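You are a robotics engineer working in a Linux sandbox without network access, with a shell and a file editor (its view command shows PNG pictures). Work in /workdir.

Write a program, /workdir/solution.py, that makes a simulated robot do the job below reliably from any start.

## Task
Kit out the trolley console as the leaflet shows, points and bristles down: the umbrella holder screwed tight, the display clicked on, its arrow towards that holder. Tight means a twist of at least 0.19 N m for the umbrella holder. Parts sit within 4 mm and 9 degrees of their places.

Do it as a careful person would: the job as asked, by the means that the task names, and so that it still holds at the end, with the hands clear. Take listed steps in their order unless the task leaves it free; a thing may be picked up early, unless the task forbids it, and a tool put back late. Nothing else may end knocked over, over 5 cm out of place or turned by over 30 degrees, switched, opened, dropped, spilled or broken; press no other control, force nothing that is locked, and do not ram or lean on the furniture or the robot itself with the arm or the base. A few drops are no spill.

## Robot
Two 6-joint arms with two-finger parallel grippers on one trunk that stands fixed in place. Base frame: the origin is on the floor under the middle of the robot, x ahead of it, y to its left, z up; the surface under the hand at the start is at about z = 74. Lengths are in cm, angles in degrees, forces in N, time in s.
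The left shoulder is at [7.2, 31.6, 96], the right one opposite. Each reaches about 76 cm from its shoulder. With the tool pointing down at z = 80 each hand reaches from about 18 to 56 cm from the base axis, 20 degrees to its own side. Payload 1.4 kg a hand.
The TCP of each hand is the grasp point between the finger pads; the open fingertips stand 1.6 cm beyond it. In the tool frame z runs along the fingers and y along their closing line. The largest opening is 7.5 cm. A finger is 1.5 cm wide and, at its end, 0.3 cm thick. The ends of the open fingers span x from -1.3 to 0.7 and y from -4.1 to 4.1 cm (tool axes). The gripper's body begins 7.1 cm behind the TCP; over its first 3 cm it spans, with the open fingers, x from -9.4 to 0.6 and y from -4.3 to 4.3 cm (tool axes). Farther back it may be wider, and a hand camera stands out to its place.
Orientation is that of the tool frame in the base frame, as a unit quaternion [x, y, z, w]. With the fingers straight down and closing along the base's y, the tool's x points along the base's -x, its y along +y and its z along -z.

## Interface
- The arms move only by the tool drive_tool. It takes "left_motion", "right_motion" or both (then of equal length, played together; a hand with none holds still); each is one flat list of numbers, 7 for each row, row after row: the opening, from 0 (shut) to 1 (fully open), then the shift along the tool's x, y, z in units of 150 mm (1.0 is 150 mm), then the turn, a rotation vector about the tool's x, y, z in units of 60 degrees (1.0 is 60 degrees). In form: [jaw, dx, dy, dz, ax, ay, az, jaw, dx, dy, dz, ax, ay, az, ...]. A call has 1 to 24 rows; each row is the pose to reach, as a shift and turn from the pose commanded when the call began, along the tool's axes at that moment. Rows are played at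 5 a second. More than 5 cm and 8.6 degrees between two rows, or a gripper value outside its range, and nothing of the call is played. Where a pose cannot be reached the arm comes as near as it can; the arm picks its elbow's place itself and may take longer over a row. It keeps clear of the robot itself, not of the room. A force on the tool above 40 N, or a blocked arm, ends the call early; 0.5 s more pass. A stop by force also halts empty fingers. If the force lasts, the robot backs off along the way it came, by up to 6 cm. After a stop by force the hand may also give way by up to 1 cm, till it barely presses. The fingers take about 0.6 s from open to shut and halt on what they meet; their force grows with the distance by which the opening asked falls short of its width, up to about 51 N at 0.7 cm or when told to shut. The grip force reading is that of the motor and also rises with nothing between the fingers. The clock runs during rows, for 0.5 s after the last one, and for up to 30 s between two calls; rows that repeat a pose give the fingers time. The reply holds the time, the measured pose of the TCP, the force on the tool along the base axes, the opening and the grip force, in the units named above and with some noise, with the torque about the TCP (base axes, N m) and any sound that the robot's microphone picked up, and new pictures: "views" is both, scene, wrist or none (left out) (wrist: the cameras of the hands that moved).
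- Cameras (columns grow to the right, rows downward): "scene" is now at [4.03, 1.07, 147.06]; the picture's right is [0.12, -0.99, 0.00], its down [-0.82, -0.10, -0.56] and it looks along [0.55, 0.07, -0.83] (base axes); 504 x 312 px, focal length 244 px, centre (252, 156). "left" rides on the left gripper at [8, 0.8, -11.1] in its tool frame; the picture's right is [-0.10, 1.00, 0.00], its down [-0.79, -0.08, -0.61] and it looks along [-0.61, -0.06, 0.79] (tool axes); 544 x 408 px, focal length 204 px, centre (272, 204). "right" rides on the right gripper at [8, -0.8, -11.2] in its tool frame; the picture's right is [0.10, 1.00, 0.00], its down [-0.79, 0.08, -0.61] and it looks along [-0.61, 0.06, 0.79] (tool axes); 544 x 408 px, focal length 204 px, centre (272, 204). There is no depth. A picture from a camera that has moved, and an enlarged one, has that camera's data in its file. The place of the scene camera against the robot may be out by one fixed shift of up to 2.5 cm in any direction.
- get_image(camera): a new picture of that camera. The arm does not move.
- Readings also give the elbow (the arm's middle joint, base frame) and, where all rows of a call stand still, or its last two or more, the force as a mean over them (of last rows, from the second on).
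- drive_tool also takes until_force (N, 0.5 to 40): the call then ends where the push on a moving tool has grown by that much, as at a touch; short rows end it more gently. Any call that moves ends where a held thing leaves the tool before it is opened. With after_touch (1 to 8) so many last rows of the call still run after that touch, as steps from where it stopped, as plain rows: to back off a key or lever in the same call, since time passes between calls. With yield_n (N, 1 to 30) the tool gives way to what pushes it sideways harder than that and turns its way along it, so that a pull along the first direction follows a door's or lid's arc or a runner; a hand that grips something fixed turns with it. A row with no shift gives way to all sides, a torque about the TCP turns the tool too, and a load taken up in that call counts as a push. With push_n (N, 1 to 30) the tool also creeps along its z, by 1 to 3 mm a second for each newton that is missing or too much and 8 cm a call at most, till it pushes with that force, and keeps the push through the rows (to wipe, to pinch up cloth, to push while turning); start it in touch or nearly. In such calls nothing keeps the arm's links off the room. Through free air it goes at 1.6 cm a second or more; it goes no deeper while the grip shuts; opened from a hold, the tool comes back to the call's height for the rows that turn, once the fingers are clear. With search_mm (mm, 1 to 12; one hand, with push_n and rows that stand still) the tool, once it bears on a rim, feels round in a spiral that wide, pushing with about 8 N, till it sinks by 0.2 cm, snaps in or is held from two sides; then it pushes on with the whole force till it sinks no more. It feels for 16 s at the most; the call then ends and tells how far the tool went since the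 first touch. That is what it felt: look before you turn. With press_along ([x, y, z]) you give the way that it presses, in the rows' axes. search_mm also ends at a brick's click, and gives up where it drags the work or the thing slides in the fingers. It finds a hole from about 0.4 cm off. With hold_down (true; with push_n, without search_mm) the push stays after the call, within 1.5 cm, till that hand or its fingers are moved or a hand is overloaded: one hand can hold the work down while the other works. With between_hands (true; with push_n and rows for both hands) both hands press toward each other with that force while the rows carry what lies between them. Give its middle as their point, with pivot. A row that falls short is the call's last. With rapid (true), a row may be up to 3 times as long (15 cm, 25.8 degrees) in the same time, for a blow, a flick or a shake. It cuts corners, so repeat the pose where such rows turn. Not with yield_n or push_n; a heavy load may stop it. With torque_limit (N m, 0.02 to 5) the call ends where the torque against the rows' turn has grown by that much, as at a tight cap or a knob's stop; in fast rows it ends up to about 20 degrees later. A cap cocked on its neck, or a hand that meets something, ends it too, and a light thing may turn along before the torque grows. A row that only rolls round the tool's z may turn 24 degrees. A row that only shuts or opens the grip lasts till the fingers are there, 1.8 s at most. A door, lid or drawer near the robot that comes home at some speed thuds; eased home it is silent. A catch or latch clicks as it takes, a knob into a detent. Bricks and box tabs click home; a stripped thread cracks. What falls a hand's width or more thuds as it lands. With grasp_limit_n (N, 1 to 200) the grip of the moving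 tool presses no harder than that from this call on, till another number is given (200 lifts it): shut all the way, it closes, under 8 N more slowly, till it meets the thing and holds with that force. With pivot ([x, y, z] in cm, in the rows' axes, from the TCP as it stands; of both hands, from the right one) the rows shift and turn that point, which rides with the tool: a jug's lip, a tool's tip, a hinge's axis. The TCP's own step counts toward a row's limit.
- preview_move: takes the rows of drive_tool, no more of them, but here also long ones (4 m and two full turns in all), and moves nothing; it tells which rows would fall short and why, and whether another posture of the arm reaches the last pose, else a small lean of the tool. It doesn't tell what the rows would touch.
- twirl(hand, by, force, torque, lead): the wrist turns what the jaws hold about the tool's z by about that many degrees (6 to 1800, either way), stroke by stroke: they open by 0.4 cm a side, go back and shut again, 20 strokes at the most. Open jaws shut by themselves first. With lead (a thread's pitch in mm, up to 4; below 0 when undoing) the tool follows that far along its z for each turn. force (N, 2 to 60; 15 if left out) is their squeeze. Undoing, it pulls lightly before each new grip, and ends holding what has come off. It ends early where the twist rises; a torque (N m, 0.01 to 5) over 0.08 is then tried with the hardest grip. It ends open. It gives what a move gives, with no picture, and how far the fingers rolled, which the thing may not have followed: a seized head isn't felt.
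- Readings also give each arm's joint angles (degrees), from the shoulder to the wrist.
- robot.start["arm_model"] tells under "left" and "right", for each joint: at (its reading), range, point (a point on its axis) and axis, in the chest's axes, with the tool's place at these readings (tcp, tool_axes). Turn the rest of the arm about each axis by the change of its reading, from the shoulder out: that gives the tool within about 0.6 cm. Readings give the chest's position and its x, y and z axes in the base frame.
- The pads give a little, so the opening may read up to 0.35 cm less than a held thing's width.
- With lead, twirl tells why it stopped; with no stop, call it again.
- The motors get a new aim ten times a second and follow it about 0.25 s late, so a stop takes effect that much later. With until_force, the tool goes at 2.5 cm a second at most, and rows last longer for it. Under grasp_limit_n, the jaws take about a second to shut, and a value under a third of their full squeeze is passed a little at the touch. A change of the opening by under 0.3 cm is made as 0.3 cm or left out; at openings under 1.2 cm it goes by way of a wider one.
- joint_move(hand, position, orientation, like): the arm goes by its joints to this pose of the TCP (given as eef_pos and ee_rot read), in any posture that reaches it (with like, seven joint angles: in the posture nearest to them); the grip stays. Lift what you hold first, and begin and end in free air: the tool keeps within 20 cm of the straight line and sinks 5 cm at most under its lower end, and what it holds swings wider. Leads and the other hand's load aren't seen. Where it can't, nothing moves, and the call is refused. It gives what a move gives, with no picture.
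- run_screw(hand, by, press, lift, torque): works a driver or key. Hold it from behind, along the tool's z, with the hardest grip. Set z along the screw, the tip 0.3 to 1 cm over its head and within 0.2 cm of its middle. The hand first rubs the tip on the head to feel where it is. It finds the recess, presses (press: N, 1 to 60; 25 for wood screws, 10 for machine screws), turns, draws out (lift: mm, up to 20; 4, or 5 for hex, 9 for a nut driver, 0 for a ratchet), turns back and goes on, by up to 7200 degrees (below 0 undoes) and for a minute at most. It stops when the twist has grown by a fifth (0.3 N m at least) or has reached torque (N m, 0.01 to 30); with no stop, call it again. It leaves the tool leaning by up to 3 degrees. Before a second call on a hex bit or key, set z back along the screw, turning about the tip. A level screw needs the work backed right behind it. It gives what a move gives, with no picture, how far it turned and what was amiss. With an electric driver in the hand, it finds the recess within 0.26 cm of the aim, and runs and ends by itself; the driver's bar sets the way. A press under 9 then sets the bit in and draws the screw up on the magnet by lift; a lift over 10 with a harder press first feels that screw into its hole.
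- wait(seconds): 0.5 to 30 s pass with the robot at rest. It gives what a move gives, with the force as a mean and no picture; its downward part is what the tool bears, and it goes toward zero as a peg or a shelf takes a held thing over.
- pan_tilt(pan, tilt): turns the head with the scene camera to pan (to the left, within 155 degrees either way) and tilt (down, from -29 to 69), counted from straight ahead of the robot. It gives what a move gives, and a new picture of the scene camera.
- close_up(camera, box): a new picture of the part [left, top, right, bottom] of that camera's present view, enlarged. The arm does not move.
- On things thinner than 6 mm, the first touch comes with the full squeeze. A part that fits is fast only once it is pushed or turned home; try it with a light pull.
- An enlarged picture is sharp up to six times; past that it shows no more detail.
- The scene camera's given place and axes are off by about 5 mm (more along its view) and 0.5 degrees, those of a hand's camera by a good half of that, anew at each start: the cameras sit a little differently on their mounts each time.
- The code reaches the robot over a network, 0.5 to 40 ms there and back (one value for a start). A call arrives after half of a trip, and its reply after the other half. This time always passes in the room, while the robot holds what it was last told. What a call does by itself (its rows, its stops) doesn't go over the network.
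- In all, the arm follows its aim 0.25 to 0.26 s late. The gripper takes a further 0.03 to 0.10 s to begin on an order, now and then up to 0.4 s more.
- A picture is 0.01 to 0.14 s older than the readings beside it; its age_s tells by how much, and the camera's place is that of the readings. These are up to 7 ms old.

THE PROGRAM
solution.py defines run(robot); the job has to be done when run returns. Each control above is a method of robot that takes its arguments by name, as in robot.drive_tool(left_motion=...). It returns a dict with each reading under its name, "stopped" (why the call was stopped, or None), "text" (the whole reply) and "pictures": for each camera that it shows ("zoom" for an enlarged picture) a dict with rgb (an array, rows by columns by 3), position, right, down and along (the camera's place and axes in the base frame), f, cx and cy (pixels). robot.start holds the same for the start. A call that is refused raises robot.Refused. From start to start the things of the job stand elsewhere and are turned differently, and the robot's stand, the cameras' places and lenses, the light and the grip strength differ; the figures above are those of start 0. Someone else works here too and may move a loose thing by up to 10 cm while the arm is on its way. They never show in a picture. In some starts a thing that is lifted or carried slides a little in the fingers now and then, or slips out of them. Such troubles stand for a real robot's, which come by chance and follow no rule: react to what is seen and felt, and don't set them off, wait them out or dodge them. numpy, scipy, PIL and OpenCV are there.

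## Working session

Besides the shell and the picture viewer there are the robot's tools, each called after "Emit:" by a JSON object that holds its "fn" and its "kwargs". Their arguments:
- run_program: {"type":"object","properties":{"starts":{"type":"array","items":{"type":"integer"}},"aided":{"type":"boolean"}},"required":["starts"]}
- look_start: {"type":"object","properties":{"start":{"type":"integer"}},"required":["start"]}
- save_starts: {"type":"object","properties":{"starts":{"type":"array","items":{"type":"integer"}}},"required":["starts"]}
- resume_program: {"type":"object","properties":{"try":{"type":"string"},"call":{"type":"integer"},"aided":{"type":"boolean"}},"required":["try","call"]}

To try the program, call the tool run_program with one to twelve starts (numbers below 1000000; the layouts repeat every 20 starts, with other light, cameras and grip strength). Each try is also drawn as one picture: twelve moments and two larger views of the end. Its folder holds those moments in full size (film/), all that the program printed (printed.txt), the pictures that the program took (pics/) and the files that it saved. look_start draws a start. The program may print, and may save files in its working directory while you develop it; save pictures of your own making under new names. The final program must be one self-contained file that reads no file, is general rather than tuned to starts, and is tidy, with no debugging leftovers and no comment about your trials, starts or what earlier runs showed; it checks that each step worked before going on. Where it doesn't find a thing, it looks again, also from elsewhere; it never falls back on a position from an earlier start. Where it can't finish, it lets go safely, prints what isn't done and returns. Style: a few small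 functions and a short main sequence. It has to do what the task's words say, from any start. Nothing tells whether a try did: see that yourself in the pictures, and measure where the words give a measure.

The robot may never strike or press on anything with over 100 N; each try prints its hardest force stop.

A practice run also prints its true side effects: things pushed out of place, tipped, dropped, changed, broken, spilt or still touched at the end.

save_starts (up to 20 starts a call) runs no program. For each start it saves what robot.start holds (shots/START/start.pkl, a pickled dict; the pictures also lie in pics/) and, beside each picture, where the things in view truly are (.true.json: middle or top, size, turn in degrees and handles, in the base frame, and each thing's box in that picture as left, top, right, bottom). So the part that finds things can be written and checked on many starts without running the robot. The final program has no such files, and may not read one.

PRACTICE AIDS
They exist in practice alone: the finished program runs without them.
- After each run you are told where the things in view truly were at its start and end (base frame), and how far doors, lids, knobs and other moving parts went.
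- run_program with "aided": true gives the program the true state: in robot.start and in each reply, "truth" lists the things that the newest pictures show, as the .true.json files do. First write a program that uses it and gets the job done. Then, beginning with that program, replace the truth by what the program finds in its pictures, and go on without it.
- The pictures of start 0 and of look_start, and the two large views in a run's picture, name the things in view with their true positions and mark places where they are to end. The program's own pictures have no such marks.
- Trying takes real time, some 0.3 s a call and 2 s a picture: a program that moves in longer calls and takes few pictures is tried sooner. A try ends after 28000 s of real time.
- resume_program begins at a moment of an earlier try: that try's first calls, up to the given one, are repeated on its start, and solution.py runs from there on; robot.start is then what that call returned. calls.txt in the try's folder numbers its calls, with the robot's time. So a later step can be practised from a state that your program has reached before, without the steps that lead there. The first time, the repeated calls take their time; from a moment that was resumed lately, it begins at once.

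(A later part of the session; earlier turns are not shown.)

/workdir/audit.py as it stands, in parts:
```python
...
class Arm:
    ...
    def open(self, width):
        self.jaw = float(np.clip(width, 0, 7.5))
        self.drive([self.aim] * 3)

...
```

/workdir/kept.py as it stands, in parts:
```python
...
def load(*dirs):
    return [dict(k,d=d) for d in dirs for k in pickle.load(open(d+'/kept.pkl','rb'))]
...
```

Emit:
{"fn": "resume_program", "kwargs": {"try": "044_start171", "call": 892, "aided": true}}

```text
start 171: the program ran to its end; ended at 1164 s after 2 calls; force stops 1, the hardest at 42 N; side effects: none; picture: runs/045_start171/film.png
truly, at the start (base frame, cm): trolley console middle [54.4, 10.5, 76.4], turned 52.0 degrees; match ball middle [60.9, 34.0, 78.0], turned -175.0 degrees; match ball middle [59.7, 46.4, 78.0], turned -125.0 degrees; match ball middle [60.3, 40.2, 78.0], turned -75.0 degrees; long tee middle [43.0, 45.2, 77.9], turned -85.0 degrees; long tee middle [43.8, 36.5, 77.9], turned -85.0 degrees; long tee middle [44.2, 32.1, 77.9], turned -85.0 degrees; long tee middle [47.8, 41.3, 77.9], turned -85.0 degrees; short tee middle [43.4, 40.8, 77.1], turned -85.0 degrees; short tee middle [47.4, 45.6, 77.1], turned -85.0 degrees; score pencil middle [48.2, 37.0, 78.9], turned -85.0 degrees; marker pen middle [48.7, 32.5, 79.2], turned -85.0 degrees; marker chip middle [53.9, 35.2, 76.4], turned -85.0 degrees; marker chip middle [53.1, 44.1, 76.4], turned -85.0 degrees; pitch fork middle [54.9, -16.2, 78.2], turned -86.0 degrees; groove cleaner middle [55.2, -21.2, 78.9], turned -86.0 degrees
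truly, at the end (base frame, cm): trolley console middle [41.8, -3.0, 76.4], turned -94.0 degrees; match ball middle [37.3, 7.6, 78.1], turned 146.0 degrees; match ball middle [42.6, 7.2, 78.1], turned -165.0 degrees; match ball middle [47.9, 6.9, 78.1], turned 172.0 degrees; long tee middle [35.4, 0.3, 78.3], turned -111.0 degrees; long tee middle [35.2, -2.5, 78.3], turned -110.0 degrees; long tee middle [35.0, -5.4, 78.3], turned -79.0 degrees; long tee middle [35.7, 3.1, 78.3], turned -110.0 degrees; short tee middle [34.6, -11.0, 77.5], turned 101.0 degrees; short tee middle [34.8, -8.2, 77.5], turned -125.0 degrees; score pencil middle [43.3, 2.5, 79.2], turned -110.0 degrees; marker pen middle [47.2, 2.1, 79.6], turned 145.0 degrees; marker chip middle [39.2, 1.1, 78.0], turned -96.0 degrees; marker chip middle [38.7, -4.8, 78.0], turned -94.0 degrees; pitch fork middle [34.9, -13.7, 78.6], turned -95.0 degrees; groove cleaner middle [38.5, -9.9, 79.3], turned 50.0 degrees
umbrella holder | groove cleaner 97.8 mm tilt 0 yaw 144
display | groove cleaner 46.7 mm tilt 0 yaw 144
orange ball | match ball 1.1 mm tilt 69 yaw -94
yellow ball | match ball 1.0 mm tilt 36 yaw -71
white ball | match ball 1.9 mm tilt 21 yaw -120
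score card | marker pen 71.8 mm tilt 0 yaw -121
laser finder | trolley console 42.5 mm tilt 0 yaw 0
marker pen | marker pen 0.5 mm tilt 0 yaw -121
score pencil | score pencil 1.4 mm tilt 2 yaw -16
blue chip | marker chip 1.9 mm tilt 90 yaw 0
red chip | marker chip 1.6 mm tilt 90 yaw -2
groove cleaner | groove cleaner 1.0 mm tilt 0 yaw 144
pitch fork | pitch fork 1.4 mm tilt 1 yaw -1
short tee 1 | short tee 0.3 mm tilt 1 yaw -165
short tee 2 | short tee 0.3 mm tilt 1 yaw -31
long tee 1 | long tee 0.4 mm tilt 0 yaw 15
long tee 2 | long tee 1.4 mm tilt 2 yaw -16
long tee 3 | long tee 1.5 mm tilt 2 yaw -17
long tee 4 | long tee 1.8 mm tilt 1 yaw -16
```

```bash
cd /workdir; cmp solution.py audit.py && echo "audit in place"; ls runs/045_start171; python3 -c "
import json
for T in json.load(open('runs/045_start171/truth.json')): print(len(T),[t['name'] for t in T])"; grep -h VERDICT runs/043*/printed.txt
```

```text
audit in place
calls.txt
end.jpg
film
film.png
pics
printed.txt
solution.py
truth.json
16 ['trolley console', 'match ball', 'match ball', 'match ball', 'long tee', 'long tee', 'long tee', 'long tee', 'short tee', 'short tee', 'score pencil', 'marker pen', 'marker chip', 'marker chip', 'pitch fork', 'groove cleaner']
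16 ['trolley console', 'match ball', 'match ball', 'match ball', 'long tee', 'long tee', 'long tee', 'long tee', 'short tee', 'short tee', 'score pencil', 'marker pen', 'marker chip', 'marker chip', 'pitch fork', 'groove cleaner']
VERDICT ? ? 1 1 1 ? 0 1 1 2 2 1 2 ? 1 1 1 1 1
VERDICT ? ? 2 1 1 ? ? 1 1 1 1 1 1 1 1 1 1 1 1
VERDICT ? ? 1 2 2 ? ? 1 2 1 1 1 0 1 1 1 1 0 0
VERDICT ? ? 1 1 1 ? ? 1 1 2 2 1 1 0 1 2 0 1 1
VERDICT ? ? 2 1 1 ? ? 1 1 2 2 1 0 0 0 0 1 1 1
VERDICT ? ? 2 1 1 ? 0 1 1 2 0 1 1 ? 1 0 1 1 1
VERDICT ? ? 2 1 1 ? 1 0 1 0 2 1 1 ? 0 1 1 1 1
VERDICT ? ? 1 2 1 ? ? 1 1 1 1 1 1 0 1 1 1 1 1
VERDICT ? ? 0 0 1 ? ? 1 1 1 2 1 1 0 0 0 0 1 0
VERDICT ? ? 1 1 1 ? ? 1 1 2 2 1 1 0 0 1 1 1 0
VERDICT ? ? 2 0 0 ? ? 0 1 2 2 1 1 1 0 0 1 0 0
VERDICT ? ? 0 0 2 ? ? 1 2 1 2 1 1 0 1 0 2 1 1
```

View /workdir/runs/045_start171/end.jpg

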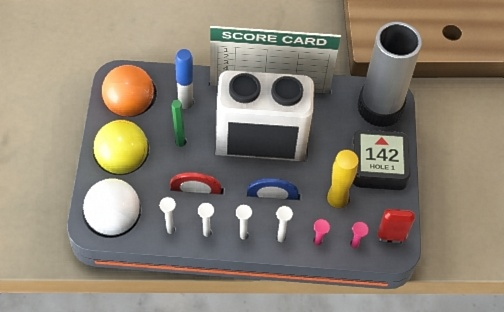

